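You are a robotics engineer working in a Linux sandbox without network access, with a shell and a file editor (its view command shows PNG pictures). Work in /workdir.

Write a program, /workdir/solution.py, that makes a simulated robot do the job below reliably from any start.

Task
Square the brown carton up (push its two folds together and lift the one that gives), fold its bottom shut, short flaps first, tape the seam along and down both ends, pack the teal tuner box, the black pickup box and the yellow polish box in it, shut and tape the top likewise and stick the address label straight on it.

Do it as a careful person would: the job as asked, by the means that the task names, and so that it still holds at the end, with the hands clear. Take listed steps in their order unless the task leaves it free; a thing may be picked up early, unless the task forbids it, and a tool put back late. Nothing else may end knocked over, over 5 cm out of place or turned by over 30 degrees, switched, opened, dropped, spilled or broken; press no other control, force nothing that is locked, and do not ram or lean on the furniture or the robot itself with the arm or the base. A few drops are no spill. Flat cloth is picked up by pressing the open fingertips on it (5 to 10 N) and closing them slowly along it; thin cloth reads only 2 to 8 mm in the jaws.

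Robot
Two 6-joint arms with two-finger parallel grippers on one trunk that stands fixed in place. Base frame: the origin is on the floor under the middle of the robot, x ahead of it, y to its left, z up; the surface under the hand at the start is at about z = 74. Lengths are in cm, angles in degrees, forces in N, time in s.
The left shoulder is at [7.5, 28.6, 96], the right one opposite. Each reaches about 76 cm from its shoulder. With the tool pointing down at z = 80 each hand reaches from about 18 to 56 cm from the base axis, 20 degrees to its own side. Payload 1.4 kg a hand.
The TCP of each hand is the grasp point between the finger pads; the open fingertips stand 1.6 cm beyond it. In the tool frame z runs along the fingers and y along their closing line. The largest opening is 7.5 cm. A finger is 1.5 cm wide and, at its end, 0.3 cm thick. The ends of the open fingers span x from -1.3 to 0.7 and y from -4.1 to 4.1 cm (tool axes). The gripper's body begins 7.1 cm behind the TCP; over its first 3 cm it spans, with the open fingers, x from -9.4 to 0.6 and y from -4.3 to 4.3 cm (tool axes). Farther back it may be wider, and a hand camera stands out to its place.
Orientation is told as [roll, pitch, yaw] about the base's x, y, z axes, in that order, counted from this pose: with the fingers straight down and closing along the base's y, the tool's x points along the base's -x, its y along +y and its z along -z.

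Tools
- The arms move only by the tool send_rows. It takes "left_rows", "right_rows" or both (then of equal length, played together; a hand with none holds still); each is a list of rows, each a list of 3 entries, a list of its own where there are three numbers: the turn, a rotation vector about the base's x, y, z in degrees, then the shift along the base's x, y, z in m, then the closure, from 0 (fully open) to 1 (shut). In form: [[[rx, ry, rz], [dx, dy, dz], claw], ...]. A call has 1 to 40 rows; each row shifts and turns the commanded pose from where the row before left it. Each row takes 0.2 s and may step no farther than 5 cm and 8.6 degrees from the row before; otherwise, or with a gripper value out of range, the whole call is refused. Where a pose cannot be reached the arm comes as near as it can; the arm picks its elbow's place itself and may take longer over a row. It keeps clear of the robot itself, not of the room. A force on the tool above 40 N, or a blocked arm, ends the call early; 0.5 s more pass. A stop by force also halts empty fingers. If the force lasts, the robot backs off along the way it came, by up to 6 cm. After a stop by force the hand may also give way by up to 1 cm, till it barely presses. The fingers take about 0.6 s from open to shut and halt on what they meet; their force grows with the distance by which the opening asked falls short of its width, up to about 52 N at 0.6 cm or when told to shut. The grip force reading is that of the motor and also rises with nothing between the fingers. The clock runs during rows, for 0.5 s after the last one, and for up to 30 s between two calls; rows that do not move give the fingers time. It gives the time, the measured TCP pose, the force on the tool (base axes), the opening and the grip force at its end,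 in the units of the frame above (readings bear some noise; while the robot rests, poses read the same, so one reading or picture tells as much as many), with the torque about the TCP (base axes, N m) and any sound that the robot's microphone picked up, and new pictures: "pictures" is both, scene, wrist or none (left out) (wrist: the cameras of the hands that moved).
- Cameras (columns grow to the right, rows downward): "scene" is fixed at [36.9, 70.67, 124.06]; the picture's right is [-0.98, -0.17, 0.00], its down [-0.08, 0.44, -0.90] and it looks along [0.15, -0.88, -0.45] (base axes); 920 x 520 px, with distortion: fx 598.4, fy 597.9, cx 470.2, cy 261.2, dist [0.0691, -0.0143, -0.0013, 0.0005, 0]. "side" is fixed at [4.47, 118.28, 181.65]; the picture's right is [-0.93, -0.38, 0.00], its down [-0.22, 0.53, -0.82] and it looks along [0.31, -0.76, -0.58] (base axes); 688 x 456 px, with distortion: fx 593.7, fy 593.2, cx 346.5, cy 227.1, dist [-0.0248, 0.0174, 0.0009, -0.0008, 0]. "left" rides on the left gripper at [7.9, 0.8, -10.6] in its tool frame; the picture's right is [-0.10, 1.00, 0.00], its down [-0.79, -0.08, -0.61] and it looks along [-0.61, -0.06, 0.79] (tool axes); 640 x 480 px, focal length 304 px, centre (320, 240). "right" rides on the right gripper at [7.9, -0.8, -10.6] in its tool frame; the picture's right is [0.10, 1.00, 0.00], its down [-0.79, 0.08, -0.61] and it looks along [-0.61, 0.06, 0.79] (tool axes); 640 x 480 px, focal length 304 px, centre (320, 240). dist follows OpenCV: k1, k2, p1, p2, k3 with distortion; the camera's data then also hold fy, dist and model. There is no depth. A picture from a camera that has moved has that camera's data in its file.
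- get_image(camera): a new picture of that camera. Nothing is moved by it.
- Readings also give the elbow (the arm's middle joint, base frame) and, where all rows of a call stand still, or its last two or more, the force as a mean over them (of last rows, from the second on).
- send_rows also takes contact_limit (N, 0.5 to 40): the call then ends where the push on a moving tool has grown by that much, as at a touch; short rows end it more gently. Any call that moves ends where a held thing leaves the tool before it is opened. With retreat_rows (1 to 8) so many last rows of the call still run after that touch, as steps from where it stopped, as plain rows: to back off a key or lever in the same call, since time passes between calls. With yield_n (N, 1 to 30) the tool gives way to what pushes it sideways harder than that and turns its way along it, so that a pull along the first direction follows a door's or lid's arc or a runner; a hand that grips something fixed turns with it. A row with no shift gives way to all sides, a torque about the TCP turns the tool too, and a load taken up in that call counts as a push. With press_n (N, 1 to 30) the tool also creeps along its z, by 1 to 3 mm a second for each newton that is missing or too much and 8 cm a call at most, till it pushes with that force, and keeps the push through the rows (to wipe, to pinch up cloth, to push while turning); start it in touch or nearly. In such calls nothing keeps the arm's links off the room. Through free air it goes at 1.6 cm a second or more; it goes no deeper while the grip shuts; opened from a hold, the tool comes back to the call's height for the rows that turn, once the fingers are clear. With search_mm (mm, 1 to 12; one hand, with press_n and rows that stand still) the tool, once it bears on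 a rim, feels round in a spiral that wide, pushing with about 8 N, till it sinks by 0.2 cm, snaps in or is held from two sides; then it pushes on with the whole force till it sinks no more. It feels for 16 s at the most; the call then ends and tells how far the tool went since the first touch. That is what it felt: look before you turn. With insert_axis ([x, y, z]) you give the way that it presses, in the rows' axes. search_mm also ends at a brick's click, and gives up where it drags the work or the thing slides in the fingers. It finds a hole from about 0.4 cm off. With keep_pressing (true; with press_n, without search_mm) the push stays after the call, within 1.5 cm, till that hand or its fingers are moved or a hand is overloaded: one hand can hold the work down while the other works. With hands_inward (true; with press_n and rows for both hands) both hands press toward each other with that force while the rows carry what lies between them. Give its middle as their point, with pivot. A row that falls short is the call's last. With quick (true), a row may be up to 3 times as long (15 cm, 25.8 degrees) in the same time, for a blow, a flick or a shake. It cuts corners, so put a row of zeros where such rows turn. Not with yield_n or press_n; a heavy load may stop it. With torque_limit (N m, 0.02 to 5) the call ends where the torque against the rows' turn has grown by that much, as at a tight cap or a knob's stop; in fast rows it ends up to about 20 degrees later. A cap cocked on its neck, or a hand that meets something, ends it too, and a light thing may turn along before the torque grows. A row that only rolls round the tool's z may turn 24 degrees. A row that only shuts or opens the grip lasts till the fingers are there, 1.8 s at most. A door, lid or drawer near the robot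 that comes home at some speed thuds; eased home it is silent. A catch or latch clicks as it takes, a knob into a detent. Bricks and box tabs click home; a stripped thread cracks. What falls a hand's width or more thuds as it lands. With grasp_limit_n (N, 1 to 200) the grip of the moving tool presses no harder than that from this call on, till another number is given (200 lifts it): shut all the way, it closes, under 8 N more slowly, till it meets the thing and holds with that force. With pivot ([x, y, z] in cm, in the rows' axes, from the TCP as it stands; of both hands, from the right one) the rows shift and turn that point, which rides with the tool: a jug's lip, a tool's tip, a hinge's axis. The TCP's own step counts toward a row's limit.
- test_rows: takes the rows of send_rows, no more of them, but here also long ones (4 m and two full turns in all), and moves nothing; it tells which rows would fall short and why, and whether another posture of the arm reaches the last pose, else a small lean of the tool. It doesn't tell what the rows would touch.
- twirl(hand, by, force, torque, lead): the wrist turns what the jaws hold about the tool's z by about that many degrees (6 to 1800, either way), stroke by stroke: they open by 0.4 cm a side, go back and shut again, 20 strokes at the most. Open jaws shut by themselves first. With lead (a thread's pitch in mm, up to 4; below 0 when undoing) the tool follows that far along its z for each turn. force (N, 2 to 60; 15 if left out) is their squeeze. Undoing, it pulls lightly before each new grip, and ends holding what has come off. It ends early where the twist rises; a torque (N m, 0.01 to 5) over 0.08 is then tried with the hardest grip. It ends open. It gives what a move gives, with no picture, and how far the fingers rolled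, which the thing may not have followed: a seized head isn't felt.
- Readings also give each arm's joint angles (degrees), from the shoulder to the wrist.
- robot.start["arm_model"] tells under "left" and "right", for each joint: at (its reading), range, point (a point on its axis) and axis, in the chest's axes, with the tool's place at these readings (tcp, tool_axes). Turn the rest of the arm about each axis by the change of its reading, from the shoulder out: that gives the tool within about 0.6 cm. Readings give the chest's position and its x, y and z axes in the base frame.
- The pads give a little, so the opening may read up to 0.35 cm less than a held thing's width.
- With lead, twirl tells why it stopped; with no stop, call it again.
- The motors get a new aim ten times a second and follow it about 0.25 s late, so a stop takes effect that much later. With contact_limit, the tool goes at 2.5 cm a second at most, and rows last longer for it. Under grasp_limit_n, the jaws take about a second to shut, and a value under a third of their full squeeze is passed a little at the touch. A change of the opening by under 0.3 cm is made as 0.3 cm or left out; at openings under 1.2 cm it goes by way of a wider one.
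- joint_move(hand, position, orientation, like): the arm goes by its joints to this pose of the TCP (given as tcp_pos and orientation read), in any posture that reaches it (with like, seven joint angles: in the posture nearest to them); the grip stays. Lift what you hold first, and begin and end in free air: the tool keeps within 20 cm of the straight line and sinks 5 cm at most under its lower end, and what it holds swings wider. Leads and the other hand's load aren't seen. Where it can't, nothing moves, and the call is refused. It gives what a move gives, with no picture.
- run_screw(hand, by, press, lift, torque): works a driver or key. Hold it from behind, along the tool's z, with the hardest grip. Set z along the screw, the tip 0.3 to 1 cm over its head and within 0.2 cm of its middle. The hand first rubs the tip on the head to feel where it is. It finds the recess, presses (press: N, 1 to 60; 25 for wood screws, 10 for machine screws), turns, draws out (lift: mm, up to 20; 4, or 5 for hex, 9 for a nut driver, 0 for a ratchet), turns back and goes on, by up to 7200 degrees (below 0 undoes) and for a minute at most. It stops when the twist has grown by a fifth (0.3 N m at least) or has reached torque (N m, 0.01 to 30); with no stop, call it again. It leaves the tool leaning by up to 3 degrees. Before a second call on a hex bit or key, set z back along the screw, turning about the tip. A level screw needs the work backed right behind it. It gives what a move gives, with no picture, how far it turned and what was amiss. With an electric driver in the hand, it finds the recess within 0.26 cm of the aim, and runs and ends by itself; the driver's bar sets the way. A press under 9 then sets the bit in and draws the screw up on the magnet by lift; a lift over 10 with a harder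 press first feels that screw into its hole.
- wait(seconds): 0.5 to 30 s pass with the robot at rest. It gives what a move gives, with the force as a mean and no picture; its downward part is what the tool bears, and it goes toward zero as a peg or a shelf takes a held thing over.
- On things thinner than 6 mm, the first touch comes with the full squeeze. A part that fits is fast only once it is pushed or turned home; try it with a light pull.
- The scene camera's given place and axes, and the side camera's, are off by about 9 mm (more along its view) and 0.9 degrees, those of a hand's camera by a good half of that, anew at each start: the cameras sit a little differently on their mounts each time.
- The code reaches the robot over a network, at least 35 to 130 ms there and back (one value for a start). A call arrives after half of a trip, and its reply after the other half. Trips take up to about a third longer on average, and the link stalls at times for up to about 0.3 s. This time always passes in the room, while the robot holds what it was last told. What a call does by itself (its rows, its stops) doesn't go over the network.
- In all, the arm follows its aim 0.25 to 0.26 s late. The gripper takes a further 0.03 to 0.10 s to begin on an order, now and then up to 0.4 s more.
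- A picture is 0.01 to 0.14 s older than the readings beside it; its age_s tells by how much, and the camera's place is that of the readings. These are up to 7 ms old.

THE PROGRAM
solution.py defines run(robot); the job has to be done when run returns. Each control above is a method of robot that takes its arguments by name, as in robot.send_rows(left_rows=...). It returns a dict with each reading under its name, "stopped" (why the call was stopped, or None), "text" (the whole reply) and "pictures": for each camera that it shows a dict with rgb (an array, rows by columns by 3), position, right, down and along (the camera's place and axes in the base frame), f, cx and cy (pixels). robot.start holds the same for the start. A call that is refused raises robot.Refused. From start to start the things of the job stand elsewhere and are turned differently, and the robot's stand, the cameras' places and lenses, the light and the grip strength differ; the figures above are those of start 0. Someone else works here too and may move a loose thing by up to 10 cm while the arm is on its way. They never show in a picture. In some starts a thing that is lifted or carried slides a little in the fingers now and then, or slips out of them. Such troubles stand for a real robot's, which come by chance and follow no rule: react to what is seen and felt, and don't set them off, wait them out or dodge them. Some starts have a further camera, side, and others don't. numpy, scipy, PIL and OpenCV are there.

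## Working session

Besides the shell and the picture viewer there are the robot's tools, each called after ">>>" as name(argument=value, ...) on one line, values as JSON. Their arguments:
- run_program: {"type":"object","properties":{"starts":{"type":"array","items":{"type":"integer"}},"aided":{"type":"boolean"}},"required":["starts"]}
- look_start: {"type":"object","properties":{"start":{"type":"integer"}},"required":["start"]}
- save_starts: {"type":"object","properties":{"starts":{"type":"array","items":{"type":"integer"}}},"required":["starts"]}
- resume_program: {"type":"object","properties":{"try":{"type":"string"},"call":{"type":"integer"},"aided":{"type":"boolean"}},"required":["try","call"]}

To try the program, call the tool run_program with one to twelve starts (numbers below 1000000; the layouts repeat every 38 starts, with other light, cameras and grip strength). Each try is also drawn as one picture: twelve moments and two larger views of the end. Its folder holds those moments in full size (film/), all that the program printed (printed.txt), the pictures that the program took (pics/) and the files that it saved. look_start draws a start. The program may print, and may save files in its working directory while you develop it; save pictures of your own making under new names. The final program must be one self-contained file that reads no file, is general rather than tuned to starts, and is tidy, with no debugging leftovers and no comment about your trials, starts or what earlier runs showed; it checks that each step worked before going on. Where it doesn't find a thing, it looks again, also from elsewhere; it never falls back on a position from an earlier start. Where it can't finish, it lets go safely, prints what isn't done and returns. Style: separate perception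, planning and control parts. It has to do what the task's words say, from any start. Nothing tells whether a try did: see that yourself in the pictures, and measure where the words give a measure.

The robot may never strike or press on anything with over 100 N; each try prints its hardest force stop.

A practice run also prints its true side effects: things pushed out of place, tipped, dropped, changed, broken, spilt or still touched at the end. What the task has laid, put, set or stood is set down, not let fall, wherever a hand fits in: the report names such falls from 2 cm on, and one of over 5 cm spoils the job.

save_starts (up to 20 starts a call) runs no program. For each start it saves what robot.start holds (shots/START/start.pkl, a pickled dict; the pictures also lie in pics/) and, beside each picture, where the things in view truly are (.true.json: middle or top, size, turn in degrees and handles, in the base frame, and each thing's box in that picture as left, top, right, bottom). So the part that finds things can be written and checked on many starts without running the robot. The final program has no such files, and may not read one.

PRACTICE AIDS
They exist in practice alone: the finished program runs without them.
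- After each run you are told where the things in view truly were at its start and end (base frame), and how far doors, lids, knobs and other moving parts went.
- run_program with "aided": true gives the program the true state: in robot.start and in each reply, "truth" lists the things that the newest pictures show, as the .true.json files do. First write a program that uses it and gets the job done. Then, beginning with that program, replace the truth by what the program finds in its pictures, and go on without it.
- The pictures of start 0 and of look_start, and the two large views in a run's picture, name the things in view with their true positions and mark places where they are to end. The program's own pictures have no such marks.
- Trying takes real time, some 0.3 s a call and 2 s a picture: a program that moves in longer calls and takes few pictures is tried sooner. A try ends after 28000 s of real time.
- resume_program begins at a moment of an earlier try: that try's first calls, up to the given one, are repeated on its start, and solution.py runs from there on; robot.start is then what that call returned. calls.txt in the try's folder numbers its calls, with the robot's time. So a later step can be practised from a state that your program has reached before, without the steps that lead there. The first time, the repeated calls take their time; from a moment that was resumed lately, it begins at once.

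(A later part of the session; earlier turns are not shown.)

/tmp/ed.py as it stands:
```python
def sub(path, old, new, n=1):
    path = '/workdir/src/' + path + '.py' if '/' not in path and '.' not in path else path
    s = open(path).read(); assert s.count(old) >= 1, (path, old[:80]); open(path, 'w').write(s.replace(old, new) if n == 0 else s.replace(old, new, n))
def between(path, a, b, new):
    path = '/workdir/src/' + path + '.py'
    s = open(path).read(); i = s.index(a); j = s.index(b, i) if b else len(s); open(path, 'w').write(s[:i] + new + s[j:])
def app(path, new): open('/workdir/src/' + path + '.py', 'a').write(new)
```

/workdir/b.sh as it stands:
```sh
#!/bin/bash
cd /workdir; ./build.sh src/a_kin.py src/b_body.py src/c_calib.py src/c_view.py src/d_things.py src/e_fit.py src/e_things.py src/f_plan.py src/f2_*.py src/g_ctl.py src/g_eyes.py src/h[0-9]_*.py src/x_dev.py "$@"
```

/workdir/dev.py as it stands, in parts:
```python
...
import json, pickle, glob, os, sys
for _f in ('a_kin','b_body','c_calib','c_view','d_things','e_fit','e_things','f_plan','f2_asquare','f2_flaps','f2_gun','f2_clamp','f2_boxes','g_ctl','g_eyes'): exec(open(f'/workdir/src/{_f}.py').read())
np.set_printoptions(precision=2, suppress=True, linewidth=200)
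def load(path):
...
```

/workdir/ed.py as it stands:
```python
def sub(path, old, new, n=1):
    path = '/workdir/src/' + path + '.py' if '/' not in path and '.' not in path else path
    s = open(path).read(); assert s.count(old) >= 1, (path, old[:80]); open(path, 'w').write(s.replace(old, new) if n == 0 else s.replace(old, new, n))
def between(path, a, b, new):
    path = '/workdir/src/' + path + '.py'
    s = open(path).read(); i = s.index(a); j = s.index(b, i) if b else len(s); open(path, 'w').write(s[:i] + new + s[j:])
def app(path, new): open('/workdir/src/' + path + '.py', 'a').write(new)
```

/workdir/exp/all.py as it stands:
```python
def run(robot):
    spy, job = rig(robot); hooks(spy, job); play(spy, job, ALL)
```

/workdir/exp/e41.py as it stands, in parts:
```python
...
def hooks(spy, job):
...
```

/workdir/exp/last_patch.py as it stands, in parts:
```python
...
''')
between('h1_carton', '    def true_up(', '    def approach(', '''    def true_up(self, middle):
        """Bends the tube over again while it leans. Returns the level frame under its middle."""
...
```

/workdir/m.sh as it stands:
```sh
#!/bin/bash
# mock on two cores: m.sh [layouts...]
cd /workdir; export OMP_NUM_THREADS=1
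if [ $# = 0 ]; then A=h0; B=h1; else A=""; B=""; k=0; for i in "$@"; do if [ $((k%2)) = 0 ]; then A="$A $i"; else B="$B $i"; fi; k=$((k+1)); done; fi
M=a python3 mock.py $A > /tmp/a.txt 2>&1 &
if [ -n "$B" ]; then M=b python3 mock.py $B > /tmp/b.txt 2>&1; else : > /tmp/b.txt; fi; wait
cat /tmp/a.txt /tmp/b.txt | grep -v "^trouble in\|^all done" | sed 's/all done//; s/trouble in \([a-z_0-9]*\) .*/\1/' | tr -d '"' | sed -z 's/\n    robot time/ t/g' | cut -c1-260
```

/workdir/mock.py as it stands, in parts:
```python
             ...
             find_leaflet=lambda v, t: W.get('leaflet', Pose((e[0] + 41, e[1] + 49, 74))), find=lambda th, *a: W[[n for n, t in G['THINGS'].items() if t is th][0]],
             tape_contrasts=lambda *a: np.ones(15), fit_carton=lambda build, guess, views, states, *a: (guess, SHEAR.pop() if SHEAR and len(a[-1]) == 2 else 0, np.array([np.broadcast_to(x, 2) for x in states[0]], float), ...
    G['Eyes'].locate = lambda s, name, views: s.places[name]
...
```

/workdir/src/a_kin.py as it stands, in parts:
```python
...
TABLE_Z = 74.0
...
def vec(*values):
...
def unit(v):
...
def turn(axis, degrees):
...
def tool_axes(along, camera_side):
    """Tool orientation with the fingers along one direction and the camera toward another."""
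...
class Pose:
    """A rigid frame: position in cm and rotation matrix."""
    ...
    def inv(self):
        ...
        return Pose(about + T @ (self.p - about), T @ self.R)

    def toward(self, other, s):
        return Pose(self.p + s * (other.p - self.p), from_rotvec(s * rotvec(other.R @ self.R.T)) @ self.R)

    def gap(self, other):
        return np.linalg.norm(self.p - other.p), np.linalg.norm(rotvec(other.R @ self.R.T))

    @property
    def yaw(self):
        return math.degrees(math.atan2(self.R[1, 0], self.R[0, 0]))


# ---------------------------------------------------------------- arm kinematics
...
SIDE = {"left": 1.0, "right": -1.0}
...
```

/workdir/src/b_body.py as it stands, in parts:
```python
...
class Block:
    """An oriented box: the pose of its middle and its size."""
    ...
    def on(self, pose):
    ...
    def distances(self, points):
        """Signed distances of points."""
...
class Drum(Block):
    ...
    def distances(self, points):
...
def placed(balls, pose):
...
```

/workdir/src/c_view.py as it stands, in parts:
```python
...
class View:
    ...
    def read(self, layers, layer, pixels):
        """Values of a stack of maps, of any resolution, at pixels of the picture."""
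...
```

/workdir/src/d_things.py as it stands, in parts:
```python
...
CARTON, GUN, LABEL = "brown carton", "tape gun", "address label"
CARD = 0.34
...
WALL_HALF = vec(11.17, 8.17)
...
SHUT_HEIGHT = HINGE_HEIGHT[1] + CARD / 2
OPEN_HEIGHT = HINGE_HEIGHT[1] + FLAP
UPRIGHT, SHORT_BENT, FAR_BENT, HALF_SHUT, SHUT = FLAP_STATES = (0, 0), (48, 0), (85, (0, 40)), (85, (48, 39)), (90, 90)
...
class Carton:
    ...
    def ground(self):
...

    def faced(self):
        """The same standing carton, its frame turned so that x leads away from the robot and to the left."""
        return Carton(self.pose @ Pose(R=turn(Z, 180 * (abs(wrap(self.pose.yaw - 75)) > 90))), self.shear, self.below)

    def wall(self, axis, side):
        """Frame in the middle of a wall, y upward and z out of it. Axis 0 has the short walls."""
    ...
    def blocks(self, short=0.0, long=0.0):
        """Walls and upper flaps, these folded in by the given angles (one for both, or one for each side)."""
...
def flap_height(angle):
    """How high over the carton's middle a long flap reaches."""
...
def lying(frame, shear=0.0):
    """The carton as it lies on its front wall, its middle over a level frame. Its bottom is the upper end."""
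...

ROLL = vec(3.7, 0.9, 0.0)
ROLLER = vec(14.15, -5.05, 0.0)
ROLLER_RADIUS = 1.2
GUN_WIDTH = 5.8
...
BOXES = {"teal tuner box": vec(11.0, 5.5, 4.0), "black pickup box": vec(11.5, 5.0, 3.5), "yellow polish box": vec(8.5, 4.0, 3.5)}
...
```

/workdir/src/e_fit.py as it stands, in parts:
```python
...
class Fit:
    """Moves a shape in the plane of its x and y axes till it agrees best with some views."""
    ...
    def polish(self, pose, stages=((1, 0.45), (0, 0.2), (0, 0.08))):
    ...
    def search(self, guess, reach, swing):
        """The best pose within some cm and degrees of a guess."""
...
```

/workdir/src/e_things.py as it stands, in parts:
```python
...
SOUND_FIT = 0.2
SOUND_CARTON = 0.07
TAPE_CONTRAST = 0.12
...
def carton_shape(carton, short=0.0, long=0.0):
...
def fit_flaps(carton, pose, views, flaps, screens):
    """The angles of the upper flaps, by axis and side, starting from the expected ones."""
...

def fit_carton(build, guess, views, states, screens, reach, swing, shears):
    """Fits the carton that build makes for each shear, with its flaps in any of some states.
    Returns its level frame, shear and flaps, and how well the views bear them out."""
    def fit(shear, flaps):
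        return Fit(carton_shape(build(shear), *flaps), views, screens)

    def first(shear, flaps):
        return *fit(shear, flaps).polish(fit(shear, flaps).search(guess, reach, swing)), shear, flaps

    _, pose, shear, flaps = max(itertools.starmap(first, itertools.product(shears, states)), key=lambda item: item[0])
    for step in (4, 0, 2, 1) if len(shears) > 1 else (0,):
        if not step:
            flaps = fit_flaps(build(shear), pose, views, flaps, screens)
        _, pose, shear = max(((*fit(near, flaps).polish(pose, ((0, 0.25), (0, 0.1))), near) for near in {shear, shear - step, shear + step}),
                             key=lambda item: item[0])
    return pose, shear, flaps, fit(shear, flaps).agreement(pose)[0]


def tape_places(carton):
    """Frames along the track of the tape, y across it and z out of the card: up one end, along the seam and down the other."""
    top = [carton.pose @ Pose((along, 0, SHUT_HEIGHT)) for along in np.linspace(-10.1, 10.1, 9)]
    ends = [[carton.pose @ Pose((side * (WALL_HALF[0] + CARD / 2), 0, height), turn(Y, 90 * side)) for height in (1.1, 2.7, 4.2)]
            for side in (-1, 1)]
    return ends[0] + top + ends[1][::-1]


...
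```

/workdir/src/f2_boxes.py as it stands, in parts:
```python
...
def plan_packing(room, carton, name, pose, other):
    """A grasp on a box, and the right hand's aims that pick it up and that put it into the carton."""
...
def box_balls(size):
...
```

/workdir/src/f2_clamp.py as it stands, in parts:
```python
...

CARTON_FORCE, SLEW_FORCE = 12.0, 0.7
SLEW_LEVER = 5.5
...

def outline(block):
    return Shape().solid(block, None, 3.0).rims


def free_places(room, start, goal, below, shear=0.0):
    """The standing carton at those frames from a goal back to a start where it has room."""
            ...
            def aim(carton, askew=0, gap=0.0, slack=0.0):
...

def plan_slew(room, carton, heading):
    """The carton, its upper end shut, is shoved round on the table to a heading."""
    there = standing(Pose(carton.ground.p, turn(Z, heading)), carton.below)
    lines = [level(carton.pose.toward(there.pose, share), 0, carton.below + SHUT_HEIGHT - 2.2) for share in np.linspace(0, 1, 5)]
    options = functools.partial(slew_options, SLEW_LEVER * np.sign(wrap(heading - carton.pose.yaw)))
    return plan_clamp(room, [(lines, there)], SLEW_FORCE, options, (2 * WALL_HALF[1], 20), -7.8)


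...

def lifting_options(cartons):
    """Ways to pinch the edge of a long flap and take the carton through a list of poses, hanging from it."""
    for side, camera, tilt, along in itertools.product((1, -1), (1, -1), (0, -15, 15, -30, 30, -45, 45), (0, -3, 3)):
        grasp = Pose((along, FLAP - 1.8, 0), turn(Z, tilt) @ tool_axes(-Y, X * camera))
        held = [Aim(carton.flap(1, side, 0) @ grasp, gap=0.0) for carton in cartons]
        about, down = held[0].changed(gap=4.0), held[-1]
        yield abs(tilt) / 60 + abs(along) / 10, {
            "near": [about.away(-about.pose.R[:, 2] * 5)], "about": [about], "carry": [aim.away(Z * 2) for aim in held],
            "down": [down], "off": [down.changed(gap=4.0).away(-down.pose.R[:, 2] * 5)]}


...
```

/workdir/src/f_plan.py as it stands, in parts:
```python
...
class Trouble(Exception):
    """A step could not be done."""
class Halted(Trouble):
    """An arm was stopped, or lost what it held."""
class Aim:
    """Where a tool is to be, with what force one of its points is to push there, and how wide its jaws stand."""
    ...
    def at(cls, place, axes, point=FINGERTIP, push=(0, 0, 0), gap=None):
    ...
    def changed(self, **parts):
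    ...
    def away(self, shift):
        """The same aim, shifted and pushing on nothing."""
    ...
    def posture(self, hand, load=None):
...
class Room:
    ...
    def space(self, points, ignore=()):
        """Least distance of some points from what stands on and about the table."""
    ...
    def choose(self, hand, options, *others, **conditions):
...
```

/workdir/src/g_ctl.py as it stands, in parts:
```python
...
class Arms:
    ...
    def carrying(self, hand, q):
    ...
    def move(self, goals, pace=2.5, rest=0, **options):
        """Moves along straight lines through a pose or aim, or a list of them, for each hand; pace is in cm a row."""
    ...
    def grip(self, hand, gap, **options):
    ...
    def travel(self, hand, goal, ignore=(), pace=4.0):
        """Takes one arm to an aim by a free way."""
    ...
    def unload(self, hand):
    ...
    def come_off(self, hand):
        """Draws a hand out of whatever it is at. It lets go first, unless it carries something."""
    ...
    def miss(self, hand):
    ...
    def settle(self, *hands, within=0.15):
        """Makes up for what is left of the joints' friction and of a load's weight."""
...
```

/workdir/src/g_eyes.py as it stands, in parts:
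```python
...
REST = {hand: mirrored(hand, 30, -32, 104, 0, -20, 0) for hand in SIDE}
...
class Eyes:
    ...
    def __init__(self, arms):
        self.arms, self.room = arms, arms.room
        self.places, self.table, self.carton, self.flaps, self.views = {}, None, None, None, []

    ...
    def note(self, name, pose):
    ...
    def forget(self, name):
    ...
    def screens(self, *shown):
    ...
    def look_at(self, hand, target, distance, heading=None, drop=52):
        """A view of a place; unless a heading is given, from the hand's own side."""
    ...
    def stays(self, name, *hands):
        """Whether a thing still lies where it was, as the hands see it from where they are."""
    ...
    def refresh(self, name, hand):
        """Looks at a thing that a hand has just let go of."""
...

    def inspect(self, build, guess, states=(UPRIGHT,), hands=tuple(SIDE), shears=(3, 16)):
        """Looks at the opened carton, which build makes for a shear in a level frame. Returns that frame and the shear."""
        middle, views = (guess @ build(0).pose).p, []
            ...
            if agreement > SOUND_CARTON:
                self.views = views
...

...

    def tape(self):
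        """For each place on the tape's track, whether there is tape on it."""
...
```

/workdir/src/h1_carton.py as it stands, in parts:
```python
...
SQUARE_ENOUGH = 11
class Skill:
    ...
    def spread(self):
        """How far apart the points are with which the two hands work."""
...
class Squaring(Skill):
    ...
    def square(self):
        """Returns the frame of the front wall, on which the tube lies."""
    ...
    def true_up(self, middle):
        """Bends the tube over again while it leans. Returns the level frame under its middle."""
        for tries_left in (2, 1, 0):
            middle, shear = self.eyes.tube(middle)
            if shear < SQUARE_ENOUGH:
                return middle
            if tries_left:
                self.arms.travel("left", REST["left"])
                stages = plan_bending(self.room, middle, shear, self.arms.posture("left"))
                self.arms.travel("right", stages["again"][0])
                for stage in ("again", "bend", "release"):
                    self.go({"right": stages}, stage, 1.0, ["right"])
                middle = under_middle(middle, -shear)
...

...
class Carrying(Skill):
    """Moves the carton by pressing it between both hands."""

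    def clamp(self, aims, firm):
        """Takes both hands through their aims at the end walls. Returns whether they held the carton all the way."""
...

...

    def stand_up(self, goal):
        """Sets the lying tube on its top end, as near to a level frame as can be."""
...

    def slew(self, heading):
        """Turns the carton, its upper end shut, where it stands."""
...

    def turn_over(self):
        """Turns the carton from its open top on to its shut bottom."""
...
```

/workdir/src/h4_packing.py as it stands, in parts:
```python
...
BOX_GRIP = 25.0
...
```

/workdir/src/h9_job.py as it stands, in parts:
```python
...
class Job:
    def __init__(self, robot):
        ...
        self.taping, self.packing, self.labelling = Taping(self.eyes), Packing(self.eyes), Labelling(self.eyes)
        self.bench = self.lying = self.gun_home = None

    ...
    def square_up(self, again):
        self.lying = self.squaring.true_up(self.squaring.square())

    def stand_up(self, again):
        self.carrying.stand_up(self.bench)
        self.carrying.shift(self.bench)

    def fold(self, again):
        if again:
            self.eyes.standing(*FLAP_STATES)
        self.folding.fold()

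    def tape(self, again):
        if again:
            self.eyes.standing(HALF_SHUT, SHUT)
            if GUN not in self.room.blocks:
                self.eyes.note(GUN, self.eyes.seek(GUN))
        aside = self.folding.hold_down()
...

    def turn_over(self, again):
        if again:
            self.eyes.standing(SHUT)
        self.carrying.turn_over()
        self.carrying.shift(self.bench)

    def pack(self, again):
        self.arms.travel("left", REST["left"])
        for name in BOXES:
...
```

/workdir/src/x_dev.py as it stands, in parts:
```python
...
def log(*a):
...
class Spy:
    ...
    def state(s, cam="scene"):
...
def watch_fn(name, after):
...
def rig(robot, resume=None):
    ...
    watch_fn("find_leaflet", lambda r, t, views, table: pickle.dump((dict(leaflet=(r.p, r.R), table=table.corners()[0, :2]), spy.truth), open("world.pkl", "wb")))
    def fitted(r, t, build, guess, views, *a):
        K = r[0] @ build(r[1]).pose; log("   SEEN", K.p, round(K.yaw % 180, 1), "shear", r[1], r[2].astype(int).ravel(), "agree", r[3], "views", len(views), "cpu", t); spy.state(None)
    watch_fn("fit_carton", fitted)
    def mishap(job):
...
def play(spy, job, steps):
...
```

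```bash
cd /workdir && cat > /tmp/p.py <<'E'
from ed import *
sub('e_things','SOUND_CARTON = 0.07','SOUND_CARTON = 0.1')
between('e_things','def fit_carton(','def tape_places','''def fit_carton(forms, guess, views, screens, reach, swing):
    """Fits the best of some forms of the carton: how it stands or lies on a level frame, its shear (0 if it is rigid) and its flaps.
    Returns that frame, the carton, its flaps, and how well the views bear them out."""
    def fit(build, shear, flaps):
        return Fit(carton_shape(build(Pose(), shear=shear), *flaps), views, screens)

    firsts = [(*fit(*form).polish(fit(*form).search(guess, reach, swing)), form) for form in forms]
    _, pose, (build, shear, flaps) = max(firsts, key=lambda item: item[0])
    for step in (4, 0, 2, 1) if shear else (0,):
        if not step:
            flaps = fit_flaps(build(Pose(), shear=shear), pose, views, flaps, screens)
        _, pose, shear = max(((*fit(build, near, flaps).polish(pose, ((0, 0.25), (0, 0.1))), near) for near in {shear, shear - step, shear + step}),
                             key=lambda item: item[0])
    return pose, build(pose, shear=shear), flaps, fit(build, shear, flaps).agreement(pose)[0]


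''')
between('g_eyes','    def inspect(','    def tape(','''    def inspect(self, forms, guess, hands=tuple(SIDE)):
        """Looks at the opened carton, which has one of some forms and is about on a level frame."""
        middle, views = forms[0][0](guess).pose.p, []
        for distance, heading, reach, swing in ((36, 50, 3, 10), (42, 10, 12, 40)):
            views += [self.look_at(hand, middle, distance, -SIDE[hand] * heading) for hand in hands]
            frame, carton, flaps, agreement = fit_carton(forms, guess, views, self.screens(CARTON), reach, swing)
            if agreement > SOUND_CARTON:
                self.frame, self.flaps, self.views = frame, flaps, views
                return self.expect(carton, flap_height(flaps[1].min()))
        raise Trouble("the carton is not as it should be")

    def expect(self, carton, above=OPEN_HEIGHT):
        self.places.pop(CARTON, None)
        self.carton, self.room.blocks[CARTON] = carton, [carton.hull(above)]
        return carton

    def tube(self, middle):
        """The opened carton, which lies about over a level frame."""
        self.expect(lying(middle))
        return self.inspect(LYING_FORMS, middle)

    def standing(self, *states, hands=tuple(SIDE)):
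        """The carton, which stands about where it was expected, with its flaps about in one of some states."""
        below, highest = self.carton.below, min(np.hstack(state).min() for state in states)
        self.expect(self.carton, flap_height(highest))
        return self.inspect([form for state in states for form in standing_forms(below, state)], self.carton.ground, hands)

''')
sub('g_eyes','self.places, self.table, self.carton, self.flaps, self.views = {}, None, None, None, []','self.places, self.views = {}, []\n        self.table = self.carton = self.frame = self.flaps = None')
sub('d_things','''

ROLL = vec(''','''

def standing_forms(below, flaps):
    """The forms in which to look for the standing carton; with both ends open it may be sheared."""
    loose = below == OPEN_HEIGHT and np.hstack(flaps).min() < 20
    return [(functools.partial(standing, below=below), shear, flaps) for shear in ((3, 16) if loose else (0,))]


LYING_FORMS = [(lying, shear, UPRIGHT) for shear in (4, 18, 32)]
TURNING_FORMS = standing_forms(SHUT_HEIGHT, UPRIGHT) + standing_forms(OPEN_HEIGHT, SHUT)

ROLL = vec(''')
sub('h1_carton','''            middle, shear = self.eyes.tube(middle)
''','''            shear, middle = self.eyes.tube(middle).shear, self.eyes.frame
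''')
between('h1_carton','    def clamp(','    def stand_up(','''    def clamp(self, aims):
        """Takes both hands through their aims at the end walls, as long as they hold the carton between them."""
        arms = self.arms

        def go(part, pace):
            arms.move({hand: aims[hand][part] for hand in SIDE}, pace)

        for hand in SIDE:
            arms.travel(hand, aims[hand][0])
        go(1, 1.2)
        arms.settle(*SIDE)
        go(slice(2, 4), 0.4)
        for k in range(4, len(aims["left"]) - 2, 2):
            if abs(self.spread() - 2 * END_FACE) < 1.8:
                go(slice(k, min(k + 2, len(aims["left"]) - 2)), 1.0)
        arms.move({hand: [aim.away(-unit(aim.push) * out) for out in (0, 2.5)] for hand, aim in arms.aim.items()}, 0.7)

''')
between('h1_carton','    def slew(',None,'''    def lift_to(self, goal, *states):
        """Brings the carton, its upper flaps folded in, back to a level frame if it has been pushed off it."""
        shift, spin = self.eyes.carton.ground.gap(goal)
        if shift > 2.5 or spin > 5:
            aims, carton = plan_lift(self.room, self.eyes.carton, goal)
            self.clamp(aims)
            self.eyes.expect(carton)
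            self.eyes.standing(*states)

    def turn_over(self, goal):
        """Turns the carton from its open top on to its shut bottom, at a level frame."""
        aims, carton = plan_turning_over(self.room, self.eyes.carton, goal)
        self.clamp(aims)
        self.eyes.expect(carton)
        if self.eyes.inspect(TURNING_FORMS, carton.ground).below != SHUT_HEIGHT:
            raise Trouble("it has not turned over")
''')
sub('h1_carton','"""Moves the carton by pressing it between both hands."""','"""Moves the opened carton, by a flap or pressed between both hands."""')
between('f2_clamp','CARTON_FORCE, SLEW_FORCE','def outline(','''CARTON_FORCE = 11.0
BITE = 2.8
REARING = 28
END_FACE = WALL_HALF[0] + CARD / 2
GRIPPING_CORNERS = (vec(0.27, 0.75, 0.6), vec(0.3, 0.55, 0.78), vec(0.05, 0.8, 0.6), vec(0.45, 0.65, 0.61), vec(0.3, 0.85, 0.43))


def clamp_options(hand, stations):
    """Ways for a shut hand to press on an end wall. Its tip grips with a corner of a finger's back, and slips when set on squarely."""
    inward = -SIDE[hand] * X
    for (rank, facing), back, side in itertools.product(enumerate(GRIPPING_CORNERS), (1, -1), range(0, 360, 10)):
        axes = turn(X, side) @ tool_axes(inward, Z) @ tool_axes(unit(facing * (1, back, 1)), X).T
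        yield rank / 10, [Aim.at(line(-inward * (END_FACE + out)), line.R @ axes, vec(0.7, 0.25 * back, 1.6), line.R @ inward * force, 0.0)
                          for line, out, force in stations]


def plan_clamp(room, ways):
    """Of some ways (lines between the hands, and the carton at their end) the first that both hands can take: their aims, and that carton."""
    for lines, carton in ways:
        stations = ([(lines[0], out, 0) for out in (2.2, 0.6, -0.1)] + [(line, 0, CARTON_FORCE) for line in lines]
                    + [(lines[-1], out, 0) for out in (0, 2.2)])
        touched = [[Block(line, (2 * END_FACE, 30, 30))] for line, _, _ in stations]
        with contextlib.suppress(Trouble):
            return {hand: room.choose(hand, clamp_options(hand, stations), ignore=[CARTON], touched=touched, least=0.5, enough=2.0)
                    for hand in SIDE}, carton
    raise Trouble("the hands have no room to take the carton")


def level(pose, across, height):
    """A level line along a pose's x, at a distance across it and a height over the table."""
    return Pose((*pose(0, across, 0)[:2], TABLE_Z + height), turn(Z, pose.yaw))


''')
between('f2_clamp','def plan_slew(','def lifting_options','''def plan_lift(room, carton, goal):
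    """The carton, taken near its top, is lifted a little and carried as far toward a level frame as can be."""
    height = carton.below + SHUT_HEIGHT - 2.8
    return plan_clamp(room, [([level(carton.pose.toward(there.pose, share), 0, height + lift) for share, lift in ((0, 0), (0, 1.2), (1, 1.2), (1, 0))], there)
                             for there in free_places(room, carton.ground, goal, carton.below)[:-1]])


ROLLING = ((2, 9.1, 0), (0.5, 11.5, 25), (-1.5, 13.2, 50), (-2.5, 14, 80), (-2.5, 15.5, 120))
LANDING = ((10, 15.5, 145), (7.5, 13.7, 145), (3.6, 12.8, 158), (0.4, 11.2, 170), (-2, 9.3, 180))


def plan_turning_over(room, carton, goal):
    """The carton, taken low and to one side, rolls over as it is lifted, and is let down about the edge of its bottom."""
    ways = []
    for short, side in itertools.product((0, 3, 6, 9), (1, -1)):
        end = standing(goal @ Pose(-Y * side * short), SHUT_HEIGHT)
        lines = [level(at.pose, side * across, height) for at, stations in ((carton, ROLLING), (end, LANDING)) for across, height, _ in stations]
        hull = carton.hull(SHUT_HEIGHT).on(lines[0].inv())
        swept = np.vstack([outline(hull.on(line @ Pose(R=turn(X, side * roll)))) for line, (_, _, roll) in zip(lines, ROLLING + LANDING)])
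        ways.append((min(room.space(swept, [CARTON]), 1.5), lines, end))
    return plan_clamp(room, [way[1:] for way in sorted(ways, key=lambda way: -way[0]) if way[0] > -0.5])


''')
between('h9_job','    def stand_up(','    def fold(','''    def stand_up(self, again):
        eyes = self.eyes
        if again:
            eyes.inspect(standing_forms(OPEN_HEIGHT, UPRIGHT) + LYING_FORMS, eyes.frame.toward(self.bench, 0.5))
        if not eyes.carton.stands:
            self.carrying.stand_up(self.bench)
        self.carrying.shift(self.bench)

''')
between('h9_job','    def turn_over(','    def pack(','''    def turn_over(self, again):
        if again:
            self.eyes.inspect(TURNING_FORMS, self.bench)
        if self.eyes.carton.below == OPEN_HEIGHT:
            self.carrying.turn_over(self.bench)
        self.carrying.shift(self.bench)

''')
sub('h9_job','''            self.eyes.standing(HALF_SHUT, SHUT)
''','''            self.eyes.standing(HALF_SHUT, SHUT)
            self.carrying.lift_to(self.bench, HALF_SHUT, SHUT)
''')
sub('h9_job','self.lying = self.squaring.true_up(self.squaring.square())','self.squaring.true_up(self.squaring.square())')
sub('h9_job','self.bench = self.lying = self.gun_home = None','self.bench = self.gun_home = None')
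sub('h1_carton','''"""Bends the tube over again while it leans. Returns the level frame under its middle."""''','''"""Bends the tube, which lies about over a level frame, over again while it leans."""''')
sub('h1_carton','''            if shear < SQUARE_ENOUGH:
                return middle''','''            if shear < SQUARE_ENOUGH:
                return''')
sub('d_things','''    def faced(self):''','''    @property
    def stands(self):
        return self.pose.R[2, 2] > 0.7

    def faced(self):''')
between('x_dev','    def fitted(','    watch_fn("fit_carton"','''    def fitted(r, t, forms, guess, views, *a):
        K = r[1].pose; log("   SEEN", K.p, round(K.yaw % 180, 1), "shear", r[1].shear, r[2].astype(int).ravel(), "agree", r[3], "views", len(views), "cpu", t); spy.state(None)
''')
s=open('mock.py').read(); i=s.index('fit_carton=lambda'); j=s.index('\n',i)
s=s[:i]+"fit_carton=lambda forms, guess, *a: (guess, forms[0][0](guess, shear=SHEAR.pop() if SHEAR and len(forms) == 2 else 0), np.array([np.broadcast_to(x, 2) for x in forms[0][2]], float), 1))"+s[j:]
open('mock.py','w').write(s)
E
python3 /tmp/p.py && ./b.sh exp/e41.py exp/all.py && (SHEAR=12 WHY=1 timeout 570 ./m.sh 14 21 8 3 34 28 2>&1 | tail -30); grep -h "clamp" /tmp/mock?/log{14,21,8,3,34,28}.txt 2>/dev/null
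```

```text
14  t 656 cpu 38 []
8  t 662 cpu 37 []
34  t 674 cpu 40 []
21  t 731 cpu 42 []
3  t 661 cpu 35 []
28  t 683 cpu 34 []
   clamp [3. 8. 6.] [ 3. -8.  6.] -> [43.5 -1. ] 38 cpu 0.38
   clamp [ 0. -8.  6.] [ 0. -8.  6.] -> [37.31  6.73] 38 cpu 0.38
   clamp [3. 8. 6.] [ 3. -8.  6.] -> [43.5 -4. ] 36 cpu 0.33
   clamp [6. 0. 8.] [6. 1. 8.] -> [43.5 -1. ] 74 cpu 1.17
   clamp [9. 0. 4.] [0. 8. 6.] -> [43.5 -1. ] 88 cpu 0.28
   clamp [7. 0. 7.] [6. 0. 8.] -> [47.5 -1.1] 88 cpu 1.19
   clamp [3. 8. 6.] [ 3. -8.  6.] -> [43.5 -1. ] 38 cpu 0.33
   clamp [ 0. -8.  6.] [0. 8. 6.] -> [39.15  1.36] 38 cpu 0.35
   clamp [9. 0. 4.] [4. 7. 6.] -> [38.5  5. ] 88 cpu 0.47
   clamp [7. 0. 7.] [6. 1. 8.] -> [38.5  5. ] 88 cpu 1.39
   clamp [ 3. -9.  4.] [ 3. -8.  6.] -> [39.11  7.33] 39 cpu 0.39
```

```bash
cd /workdir && cat src/h4_packing.py src/f2_boxes.py
```

```text
# ---------------------------------------------------------------- control: the boxes and the label

BOX_GRIP = 25.0


class Packing(Skill):
    """Puts the boxes into the carton with the right hand."""

    def pack(self, name):
        for _ in range(6):
            grasp, pick, berth = plan_packing(self.room, self.eyes.carton, name, self.eyes.places[name], self.arms.posture("left"))
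            if self.pick_up(name, grasp, pick) and self.put_in(name, berth):
                return
        raise Trouble(f"the hand does not get hold of the {name}")

    def holds(self, name):
        return abs(self.arms.gap("right") - BOXES[name][1]) < 0.6

    def pick_up(self, name, grasp, aims):
        arms = self.arms
        arms.travel("right", aims[0])
        if not self.eyes.stays(name, "right"):
            return False
        arms.move({"right": aims[1]}, 1.2)
        arms.settle("right")
        arms.grip("right", 0.0, grasp_limit_n=BOX_GRIP)
        if not self.holds(name):
            arms.move({"right": aims[1]}, rest=2)
            arms.move({"right": aims[0]}, 1.5)
            return False
        self.eyes.forget(name)
        arms.load["right"] = placed(box_balls(BOXES[name]), grasp.inv())
        arms.move({"right": aims[2].changed(gap=0.0)}, 1.5)
        return True

    def put_in(self, name, aims):
        arms, down = self.arms, [aim.changed(gap=0.0) for aim in aims[:5]]
        arms.travel("right", down[0])
        arms.move({"right": down[1:4]}, 1.5)
        arms.settle("right")
        arms.move({"right": down[4].changed(push=-Z * 3)}, 0.5)
        arms.grip("right", aims[5].gap + 0.2)
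        arms.load["right"] = None
        arms.move({"right": aims[5:]}, 1.5)
        return True


class Labelling(Skill):
    """Peels the label off its feeder with the right hand and sticks it on the carton with both."""

    def peel(self):
        arms, eyes = self.arms, self.eyes
        for _ in range(4):
            style, aims, spot = plan_label(self.room, eyes.carton, eyes.places[LABEL], arms.posture("left"))
            arms.travel("right", aims[0])
            if not eyes.stays(LABEL, "right"):
                continue
            arms.settle("right")
            arms.move({"right": aims[1]}, 0.8)
            arms.settle("right")
            arms.grip("right", 0.0, grasp_limit_n=FULL_GRIP)
            arms.move({"right": aims[2]}, 0.5)
            arms.move({"right": aims[3]}, 0.8)
            arms.load["right"] = placed(LABEL_BALLS, label_grasp(20, *style).inv())
            return style, spot
        raise Trouble("the hand does not get hold of it")

    def lay(self, style, spot):
        arms = self.arms
        lay, dabs = plan_laying(self.room, self.eyes.carton, spot, style)
        arms.travel("right", lay[0])
        arms.settle("right")
        arms.load["right"] = None
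        arms.move({"right": lay[1:4]}, 0.8)
        arms.travel("left", dabs[0].away(Z * 2))
        arms.settle("left")
        arms.move({"left": dabs[:5]}, 0.8)
        arms.move({"right": lay[4]}, rest=2)
        arms.move({"right": lay[5]}, 0.6)
        arms.move({"right": lay[6], "left": dabs[5]}, 1.5)
        arms.travel("right", REST["right"])

    def press(self, spot):
        arms = self.arms
        dabs = self.room.choose("left", dab_options(spot, sum(DAB_ROWS, [])), arms.posture("right"), ignore=[CARTON])
        arms.travel("left", dabs[0].away(Z))
        arms.settle("left")
        arms.move({"left": dabs + [dabs[-1].away(Z * 4)]}, 0.8)


# ---------------------------------------------------------------- planning: the boxes and the label

BERTHS = {"teal tuner box": (3.9, 0.0, (12, 17, 22)), "black pickup box": (-3.8, 0.0, (12, 17, 22)),
          "yellow polish box": (-3.2, 3.5, (6, 11))}
FLOOR = 2 * CARD - SHUT_HEIGHT
BOX_PLAY = 1.7


def box_grasps(size):
    """Poses of the tool in a box's frame, with its jaws across the box and its fingers leaning from the camera's side."""
    for lean, along in itertools.product((0, 10, 20, 30, 40), (0, -1.5, 1.5, -3)):
        yield abs(lean - 15) / 100 + abs(along) / 8, Pose((along, 0, size[2] / 2 - 1.1), tool_axes(turn(Y, -lean) @ -Z, -X))


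def berth_options(carton, name, grasp):
    """Ways to lower a box into the carton and to draw the open hand out. The hand leans away from the near wall."""
    (across, height, rolls), size = BERTHS[name], BOXES[name]
    side = np.sign(across)
    for along, roll, rise in itertools.product((1.5, 3, 4.2, 0), rolls, (0, 10, 20)):
        if abs(along) + size[0] / 2 > WALL_HALF[0] - 1:
            continue
        edge = vec(along, across - side * size[1] / 2, FLOOR + height)
        berth = Pose((along, across, FLOOR + height + size[2] / 2)).turned(X, side * roll, edge)
        over = Pose((along / 2, across / 3, OPEN_HEIGHT + size[2] / 2 + 2), turn(Y, -rise))
        rim = Pose((along, across / 3, OPEN_HEIGHT - 4), turn(Y, -rise / 2))
        clear = berth.shifted(berth.R[:, 2] * (6 - height))
        way = [Aim(carton.pose @ pose @ grasp, gap=size[1]) for pose in (over, rim, clear, berth.toward(clear, 0.3), berth)]
        yield rise / 100 + roll / 60, way + [aim.changed(gap=size[1] + 1.0) for aim in way[::-1]]


def pick_options(box, grasp):
    """Ways to come down round a box; the hand may roll a little against it."""
    for half, roll in itertools.product((0, 180), (0, -10, 10, -20, 20)):
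        pose = box.pose @ Pose((0, 0, abs(roll) / 40), turn(Z, half) @ turn(X, roll)) @ grasp
        around = Aim(pose, gap=min(FULL_GAP, box.size[1] + BOX_PLAY + abs(roll) / 20))
        yield abs(roll) / 12, [around.away(pose.R @ grasp.R.T @ Z * 5), around, around.changed(gap=box.size[1]).away(Z * 7)]


def plan_packing(room, carton, name, pose, other):
    """A grasp on a box, and the right hand's aims that pick it up and that put it into the carton."""
    box = Block(pose, BOXES[name])
    beside = [block for near in BOXES if near != name for block in room.blocks.get(near, ())]
    best, plan = -math.inf, None
    for penalty, grasp in sorted(box_grasps(box.size), key=lambda option: option[0]):
        if 1.2 - penalty <= best:
            break
        conditions = dict(least=max(0.1, best + penalty), enough=1.2)
        ease, pick = room.rank("right", pick_options(box, grasp), other, ignore=(*BOXES, "table"), touched=[beside] * 3, **conditions)
        if pick:
            more, berth = room.rank("right", berth_options(carton, name, grasp), other, ignore=[CARTON], touched=[carton.blocks()] * 10, **conditions)
            if berth:
                best, plan = min(ease, more) - penalty, (grasp, pick, berth)
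    if plan is None:
        raise Trouble(f"the hand has no room to take the {name}")
    return plan


def box_balls(size):
    return np.array([(x * (size[0] / 2 - 1.6), y * (size[1] / 2 - 1.6), 0, size[2] / 2 + 0.3) for x in np.linspace(-1, 1, 4) for y in (-1, 1)])


LABEL_HOLD = vec(-LABEL_SIZE[0] / 2 + 1.0, 0.0, 0.0)
PAD = vec(0.0, 0.0, 0.6)


def label_grasp(pitch, camera, swing=0):
    """The tool's pose in the label's frame, whose x leads from the free end along it. The jaws stand one over the other."""
    axes = turn(Y, pitch) @ turn(Z, swing) @ tool_axes(X, camera * Y)
    return Pose(LABEL_HOLD - axes @ PAD, axes)


def peel_options(label, camera, swing):
    """Ways to take the label by its free end and draw it off the feeder."""
    for pitch in (10, 20, 30):
        around = Aim(label @ label_grasp(pitch, camera, swing), point=PAD, gap=2.4)
        along, held = label.R[:, 0], around.changed(gap=0.0)
        yield pitch / 40, [around.away(-around.pose.R[:, 2] * 4), around, held.away(Z * 1.5 - along * 2), held.away(Z * 8 - along * 6)]


def lay_options(spot, camera, swing):
    """Ways to lower the label on a spot, far end first, and to draw the jaws off it."""
    reach = LABEL_SIZE[0] / 2 - LABEL_HOLD[0] - 0.1
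    for pitch in (24, 30, 36):
        aims = []
        for height, share in ((9.5, 0.0), (6.0, 0.0), (3.5, 0.3), (2.8 * math.sin(math.radians(pitch)) + 0.3, 1.0)):
            back = reach - math.sqrt(reach ** 2 - min(height, 6.0) ** 2)
            aims.append(Aim(spot @ label_grasp(20 + share * (pitch - 20), camera, swing).shifted(vec(back, 0, height)), point=PAD, gap=0.0))
        ajar = aims[-1].changed(gap=1.0)
        yield pitch / 60, aims + [ajar, ajar.away(spot.R @ vec(-3, 0, 0.6)), ajar.away(spot.R @ vec(-6, 0, 5))]


def dab_options(spot, places, force=7.0):
    """Ways for the shut left hand to press on places of a spot, three aims for each."""
    for lean, azimuth, twist in itertools.product((10, 20, 30), range(-90, 91, 30), range(0, 360, 45)):
        axes = spot.R @ turn(Z, azimuth) @ turn(Y, lean) @ turn(Z, twist) @ TOOL_DOWN
        corner = vec(-0.3 - np.sign(round(axes[2, 0], 3)), 0, 1.6)
        down = [Aim.at(spot(*place, 0), axes, corner, -Z * force, 0.0) for place in places]
        yield lean / 40 + (corner[0] < 0) / 2, [aim for dab in down for aim in (dab.away(Z * 1.2), dab, dab.away(Z * 1.2))]


LABEL_OFFSET = 3.2
LABEL_BALLS = np.array([(x, y, -drop, 2.0) for x, drop in ((-1, 0.5), (3.5, 2.5)) for y in (-2, 2)])
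DAB_ROWS = [[(x, y) for y in (0, -2.6, 2.6)] for x in (4.4, 1.5, -1.5, -4.4)]


def plan_label(room, carton, label, other):
    """The right hand's grasp on the label, its aims for peeling it, and the spot on one long flap where it is to lie."""
    best, plan, lid = -math.inf, None, [[carton.hull(SHUT_HEIGHT)]] * 7
    for camera, swing in itertools.product((1, -1), (0, -20, 20, -40, 40)):
        ease, peel = room.rank("right", peel_options(label, camera, swing), other, ignore=[LABEL], enough=2.0)
        for half, side in itertools.product((0, 180), (1, -1)) if peel else ():
            spot = carton.pose @ Pose((0, side * LABEL_OFFSET, SHUT_HEIGHT), turn(Z, half))
            more = room.rank("right", lay_options(spot, camera, swing), ignore=[CARTON], touched=lid, least=0.2, enough=2.0)[0]
            if min(ease, more) - abs(swing) / 25 > best:
                best, plan = min(ease, more) - abs(swing) / 25, ((camera, swing), peel, spot)
    if plan is None:
        raise Trouble("the hand has no room to take it")
    return plan


def plan_laying(room, carton, spot, style):
    """The right hand's aims that lay the label, and the left hand's that press its far half on meanwhile."""
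    lay = room.choose("right", lay_options(spot, *style), ignore=[CARTON], touched=[[carton.hull(SHUT_HEIGHT)]] * 7, least=0.2)
    holder = Sweep([aim.posture("right") for aim in lay[3:]])
    return lay, room.choose("left", dab_options(spot, [row[0] for row in DAB_ROWS[:2]]), holder, ignore=[CARTON])
```

```bash
cd /workdir && sed -n 1,112p src/e_things.py; cat src/e_fit.py
```

```text
# ---------------------------------------------------------------- perception: how the things look, and where they lie

def ring(middle, radius, spacing=1.0):
    count = max(6, int(2 * math.pi * radius / spacing))
    return np.array([middle + turn(Z, 360 * k / count) @ X * radius for k in range(count + 1)])


def line(*corners, spacing=1.0):
    corners = np.array(corners, float)
    legs = [np.linspace(a, b, max(1, round(np.linalg.norm(b - a) / spacing)), endpoint=False) for a, b in zip(corners, corners[1:])]
    return np.vstack(legs + [corners[-1:]])


def flat_carton_shape():
    """The flat carton's upper layer; the frame lies on the table under the middle of the front wall."""
    shape = Shape()
    shape.curve(line((-11, -4.7, 0.6), (-11, 4.7, 0.6))).curve(line((27, -5.1, 1.2), (27, 5.1, 1.2)))
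    for s in (1, -1):
        shape.curve(line((-10.7, s * 4.7, 0.6), (-10.7, s * 12.8, 0.6), (4.7, s * 12.8, 1.2), (4.7, s * 5.1, 1.2), spacing=1.2))
        shape.curve(line((5.3, s * 5.1, 1.2), (5.3, s * 13.2, 1.2), (26.7, s * 13.2, 1.2), (26.7, s * 5.1, 1.2), spacing=1.2))
    return shape.paint([(x, y, 1.0) for x in np.linspace(-9, 25, 8) for y in (-11, -4, 4, 11)], "card")


def gun_shape():
    top, shape = Z * 2.5, Shape()
    shape.blocks = [Block(Pose(ROLL), (7.6, 7.6, 4.8)), Block(Pose(ROLL, turn(Z, 45)), (7.6, 7.6, 4.8))]
    for middle, radius in ((ROLL, 5.4), (ROLL, 3.7), (ROLLER, ROLLER_RADIUS)):
        shape.curve(ring(middle + top, radius))
    for middle, radius, tint in ((ROLL, 4.6, "tape"), (ROLL, 2.4, "red"), (ROLLER, 0.5, "dark")):
        shape.paint(ring(middle + top, radius, 1.5)[1:], tint)
    return shape.solid(Block(Pose((-8.7, HANDLE_Y, 0)), (12.7, 2.0, 2.7)), "red")


def label_shape():
    return Shape().solid(Block(Pose(), LABEL_SIZE), "white", 0.8).solid(FEEDER, "dark", 1.3)


class Thing:
    """Something that lies level: its looks, the space it takes, the height of its frame, and the headings that it may have."""

    def __init__(self, shape, blocks, height, headings):
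        self.shape, self.blocks, self.height, self.headings = shape, blocks or shape.blocks, TABLE_Z + height, headings


THINGS = {CARTON: Thing(flat_carton_shape(), [FLAT_CARTON], 0, range(-150, -29, 3)),
          GUN: Thing(gun_shape(), GUN_BLOCKS, GUN_WIDTH / 2, range(0, 360, 8)),
          LABEL: Thing(label_shape(), None, LABEL_HEIGHT, range(0, 360, 12)),
          **{name: Thing(Shape().solid(Block(Pose(), size), tint, 0.8), None, size[2] / 2, range(0, 180, 12))
             for (name, size), tint in zip(BOXES.items(), ("teal", "dark", "yellow"))}}
SOUND_FIT = 0.2
SOUND_CARTON = 0.1
TAPE_CONTRAST = 0.12
MAP_STEP = 0.6
MAP_PLACES = np.stack(np.meshgrid(np.arange(8, 85, MAP_STEP), np.arange(-62, 58, MAP_STEP), [0], indexing="ij"), axis=-1)[:, :, 0]


def level_maps(views, height):
    """Seen from above at a height: how well the views agree on each tint, and on an edge in each direction."""
    tints, edges, seen = 0, 0, 2.0
    for view in views:
        pixels = view.project(MAP_PLACES + Z * height)
        tint = view.read(view.tints(), slice(None), pixels).astype(np.float32)
        tints, seen = tints + tint, seen + tint.any(axis=0)
        layers = []
        for k in range(EDGE_TURNS):
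            run = view.project(MAP_PLACES + Z * height + turn(Z, 180 * k / EDGE_TURNS) @ X / 10) - pixels
            layers.append(view.read(view.edges(1), edge_turn(run), pixels))
        edges = edges + np.array(layers, np.float32)
    return tints / seen, edges / seen


def sightings(thing, views, table, count):
    """The likeliest poses of a thing anywhere on the table, from how its top matches the views."""
    shape = thing.shape
    top = shape.rims[:, 2].max()
    tints, edges = level_maps(views, thing.height + top - 0.2)
    rims, spots = shape.rims[:, 2] > top - 1.3, shape.spots[:, 2] > top - 1.3
    reach = int(np.linalg.norm(shape.rims[:, :2], axis=1).max() / MAP_STEP) + 2
    tints = np.array([tint - cv2.blur(tint, (2 * reach, 2 * reach)) for tint in tints])
    layers = np.pad(np.concatenate([edges, tints / 2]), ((0, 0), (reach, reach), (reach, reach)))
    rows, columns = MAP_PLACES.shape[:2]
    scores = np.zeros((len(thing.headings), rows, columns), np.float32)
    for score, heading in zip(scores, thing.headings):
        runs = shape.runs[rims] @ turn(Z, heading).T
        kinds = np.r_[np.rint(np.arctan2(runs[:, 1], runs[:, 0]) / np.pi * EDGE_TURNS) % EDGE_TURNS, EDGE_TURNS + shape.tints[spots]]
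        cells = np.rint(np.vstack([shape.rims[rims], shape.spots[spots]]) @ turn(Z, heading).T / MAP_STEP) + reach
        for kind, (i, j, _) in zip(kinds.astype(int), cells.astype(int)):
            score += layers[kind, i:i + rows, j:j + columns]
    scores[:, table.distances(MAP_PLACES + Z * (TABLE_Z - 5)) > -1] = -np.inf
    for _ in range(count):
        k, i, j = np.unravel_index(scores.argmax(), scores.shape)
        yield Pose(MAP_PLACES[i, j] + Z * thing.height, turn(Z, thing.headings[k]))
        scores[:, max(0, i - 5):i + 6, max(0, j - 5):j + 6] = -np.inf


def find(thing, views, table, screens=()):
    """The pose of a thing that the views bear out best, or None."""
    best, found = SOUND_FIT, None
    for guess in sightings(thing, views, table, 6):
        fit = Fit(thing.shape, best_views(thing.shape, guess, views, 6), screens)
        pose = fit.search(guess, 1, 8)
        edges, tints = fit.agreement(pose)
        if edges > best and tints > -0.2:
            best, found = edges, pose
        if best > 1.5 * SOUND_FIT:
            break
    return found


def find_table(views):


# ---------------------------------------------------------------- perception: fitting shapes to pictures

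class Shape:
    """What a thing looks like: solid blocks, points on its edges with their directions, and points of known tints."""

    def __init__(self):
        self.blocks = []
        self.rims, self.runs, self.spots, self.tints = np.zeros((0, 3)), np.zeros((0, 3)), np.zeros((0, 3)), np.zeros(0, int)

    def curve(self, points):
        points = np.asarray(points, float)
        self.rims, self.runs = np.vstack([self.rims, (points[1:] + points[:-1]) / 2]), np.vstack([self.runs, np.diff(points, axis=0)])
        return self

    def paint(self, points, tint):
        if tint:
            self.spots, self.tints = np.vstack([self.spots, points]), np.append(self.tints, [list(TINTS).index(tint)] * len(points))
        return self

    def solid(self, block, tint, spacing=1.0):
        """Adds a block, its edges and the tint of its faces."""
        self.blocks.append(block)
        for axis in range(3):
            along, first, second = np.roll(np.diag(block.size / 2), -axis, axis=0)
            count = int(block.size[axis] / spacing + 0.5)
            for a, b in itertools.product((1, -1), repeat=2) if count else ():
                self.curve(block.pose(np.outer(np.linspace(-1, 1, count + 1), along) + a * first + b * second))
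            counts = [int(2 * np.linalg.norm(half) / (2 * spacing) + 0.5) for half in (first, second)]
            face = [a * first + b * second for a, b in itertools.product(*[(np.arange(n) * 2 + 1 - n) / max(n, 1) for n in counts])]
            for side in (1, -1) if face else ():
                self.paint(block.pose(np.array(face) + side * along), tint)
        return self

    def shown(self, view, pose, screens=()):
        """Which of the edge points and of the tinted points neither the thing itself nor other blocks hide from a camera."""
        points, eye = np.vstack([self.rims, self.spots]), pose.inv()(view.pose.p)
        hidden = np.zeros(len(points), bool)
        for block in self.blocks + [screen.on(pose.inv()) for screen in screens]:
            hidden |= block.crossed(points, eye)
        return ~hidden[:len(self.rims)], ~hidden[len(self.rims):]


class Fit:
    """Moves a shape in the plane of its x and y axes till it agrees best with some views."""

    def __init__(self, shape, views, screens=()):
        self.shape, self.views, self.screens = shape, views, screens

    def votes(self, view, pose, moves, level):
        """What a view holds at the edge points and at the tinted points, for each move (x, y, turn) from a pose."""
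        rims, spots = self.shape.shown(view, pose, self.screens)
        points = np.vstack([self.shape.rims[rims], self.shape.spots[spots]]).astype(np.float32)
        seen = view.pose.inv() @ pose
        run = view.pixels(seen(self.shape.rims[rims] + self.shape.runs[rims] / 10)) - view.pixels(seen(self.shape.rims[rims]))
        across = edge_turn(run)
        turns, which = np.unique(moves[:, 2], return_inverse=True)
        turned = np.array([points @ (seen.R @ turn(Z, angle)).T for angle in turns], np.float32)
        pixels = view.pixels(turned[which] + (moves[:, :2] @ seen.R.T[:2] + seen.p).astype(np.float32)[:, None])
        return (view.read(view.edges(level), across, pixels[:, :len(across)]),
                view.read(view.tints(), self.shape.tints[spots], pixels[:, len(across):]))

    def scores(self, pose, moves=np.zeros((1, 3)), level=0):
        votes = [self.votes(view, pose, moves, level) for view in self.views]
        return sum(edges.sum(axis=1) + 0.5 * tints.sum(axis=1) for edges, tints in votes) / 100

    def best_move(self, pose, shifts, turns, level):
        moves = np.array(list(itertools.product(shifts, shifts, turns)), float)
        scores = self.scores(pose, moves, level)
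        x, y, angle = moves[scores.argmax()]
        return scores.max(), pose @ Pose((x, y, 0), turn(Z, angle))

    def polish(self, pose, stages=((1, 0.45), (0, 0.2), (0, 0.08))):
        lever = np.linalg.norm(self.shape.rims[:, :2], axis=1).mean()
        for level, step in stages:
            steps = np.array((0, -1, 1, -2, 2)) * step
            score, pose = self.best_move(pose, steps, np.degrees(steps / lever), level)
        return score, pose

    def search(self, guess, reach, swing):
        """The best pose within some cm and degrees of a guess."""
        lever = np.linalg.norm(self.shape.rims[:, :2], axis=1).mean()
        turns = np.linspace(-swing, swing, 2 * math.ceil(math.radians(swing) * lever / 0.9) + 1)
        shifts = np.arange(-math.ceil(reach), math.ceil(reach) + 1)
        rough = sorted((self.best_move(guess @ Pose(R=turn(Z, angle)), shifts, [0], 2) for angle in turns), key=lambda item: -item[0])
        return max((self.polish(pose) for _, pose in rough[:4]), key=lambda item: item[0])[1]

    def agreement(self, pose):
        """How well the edges and the tints are borne out, from -1 to 1 each."""
        votes = [self.votes(view, pose, np.zeros((1, 3)), 0) for view in self.views]
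        return [float(part.sum()) / 100 / (np.count_nonzero(part) + 10) for part in map(np.hstack, zip(*votes))]


def best_views(shape, pose, views, count):
    """Those views that show most of a shape, and from near."""
    def worth(view):
        return view.sees(pose(shape.rims)).sum() / max(np.linalg.norm(view.pose.p - pose.p), 25) ** 0.7

    return sorted(views, key=worth, reverse=True)[:count]
```

```bash
cd /workdir && cat > /tmp/p.py <<'E'
from ed import *
between('h4_packing','    def pack(self','class Labelling','''    def pack(self, name):
        """Takes a box from the table into the carton, unless it is there."""
        for _ in range(7):
            if name not in self.eyes.places:
                return
            place = self.eyes.places[name]
            grasp, pick, berth = plan_packing(self.room, self.eyes.carton, name, place, self.arms.posture("left"))
            try:
                if self.pick_up(name, grasp, pick):
                    self.put_in(name, berth)
            except Halted:
                self.recover(name, place, pick)
        raise Trouble(f"the hand does not get the {name} into the carton")

    def holds(self, name):
        return abs(self.arms.gap("right") - BOXES[name][1]) < 0.6

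    def pick_up(self, name, grasp, aims):
        arms = self.arms
        arms.travel("right", aims[0])
        if not self.eyes.stays(name, "right"):
            return False
        arms.move({"right": aims[1]}, 1.2)
        arms.settle("right")
        arms.grip("right", 0.0, grasp_limit_n=BOX_GRIP)
        if not self.holds(name):
            self.let_go(aims)
            return False
        self.eyes.forget(name)
        arms.load["right"] = placed(box_balls(BOXES[name]), grasp.inv())
        arms.move({"right": aims[2].changed(gap=0.0)}, 1.5)
        return True

    def let_go(self, pick):
        self.arms.unload("right")
        self.arms.move({"right": pick[1]}, rest=2)
        self.arms.move({"right": pick[0]}, 1.5)

    def put_in(self, name, aims):
        arms, down = self.arms, [aim.changed(gap=0.0) for aim in aims[:5]]
        arms.travel("right", down[0])
        arms.move({"right": down[1:4]}, 1.5)
        arms.settle("right")
        arms.move({"right": down[4].changed(push=-Z * 3)}, 0.5)
        if not self.holds(name) or arms.miss("right")[2] > 2.0:
            raise Halted(f"the {name} has not gone down to its place")
        arms.grip("right", aims[5].gap + 0.2)
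        arms.unload("right")
        arms.move({"right": aims[5:]}, 1.5)

    def recover(self, name, place, pick):
        """After a mishap, sets a box that is still held back in its place, and looks for one that is not in the carton."""
        arms, eyes = self.arms, self.eyes
        over_carton = eyes.carton.hull(40).distances(arms.pose("right").p) < -1.5
        arms.come_off("right")
        if arms.load["right"] is not None:
            arms.travel("right", pick[2].changed(gap=0.0))
            arms.move({"right": pick[1].changed(gap=0.0)}, 1.0)
            self.let_go(pick)
            over_carton = False
        if not over_carton:
            eyes.note(name, place)
            eyes.refresh(name, "right")
        eyes.standing(UPRIGHT)


''')
sub('h9_job','''        self.arms.travel("left", REST["left"])
        for name in BOXES:
            self.packing.pack(name)
        self.eyes.standing(UPRIGHT)
''','''        if again:
            self.eyes.standing(UPRIGHT)
        self.arms.travel("left", REST["left"])
        for name in BOXES:
            self.packing.pack(name)
        self.eyes.standing(UPRIGHT)
        self.carrying.lift_to(self.bench, UPRIGHT)
''')
E
python3 /tmp/p.py && ./b.sh exp/e41.py exp/all.py && (SHEAR=12 WHY=1 timeout 570 ./m.sh 14 21 2>&1 | tail -30); cat > exp/e45.py <<'E'
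TRIES = 1
def run(robot):
    spy, job = rig(robot, "086_start14/turn_over"); hooks(spy, job); job.eyes.frame = job.eyes.carton.ground
    play(spy, job, "turn_over pack fold2 tape2 label tidy_up")
E
./b.sh exp/e41.py exp/e45.py
```

```text
14  t 656 cpu 46 []
21  t 731 cpu 56 []
```

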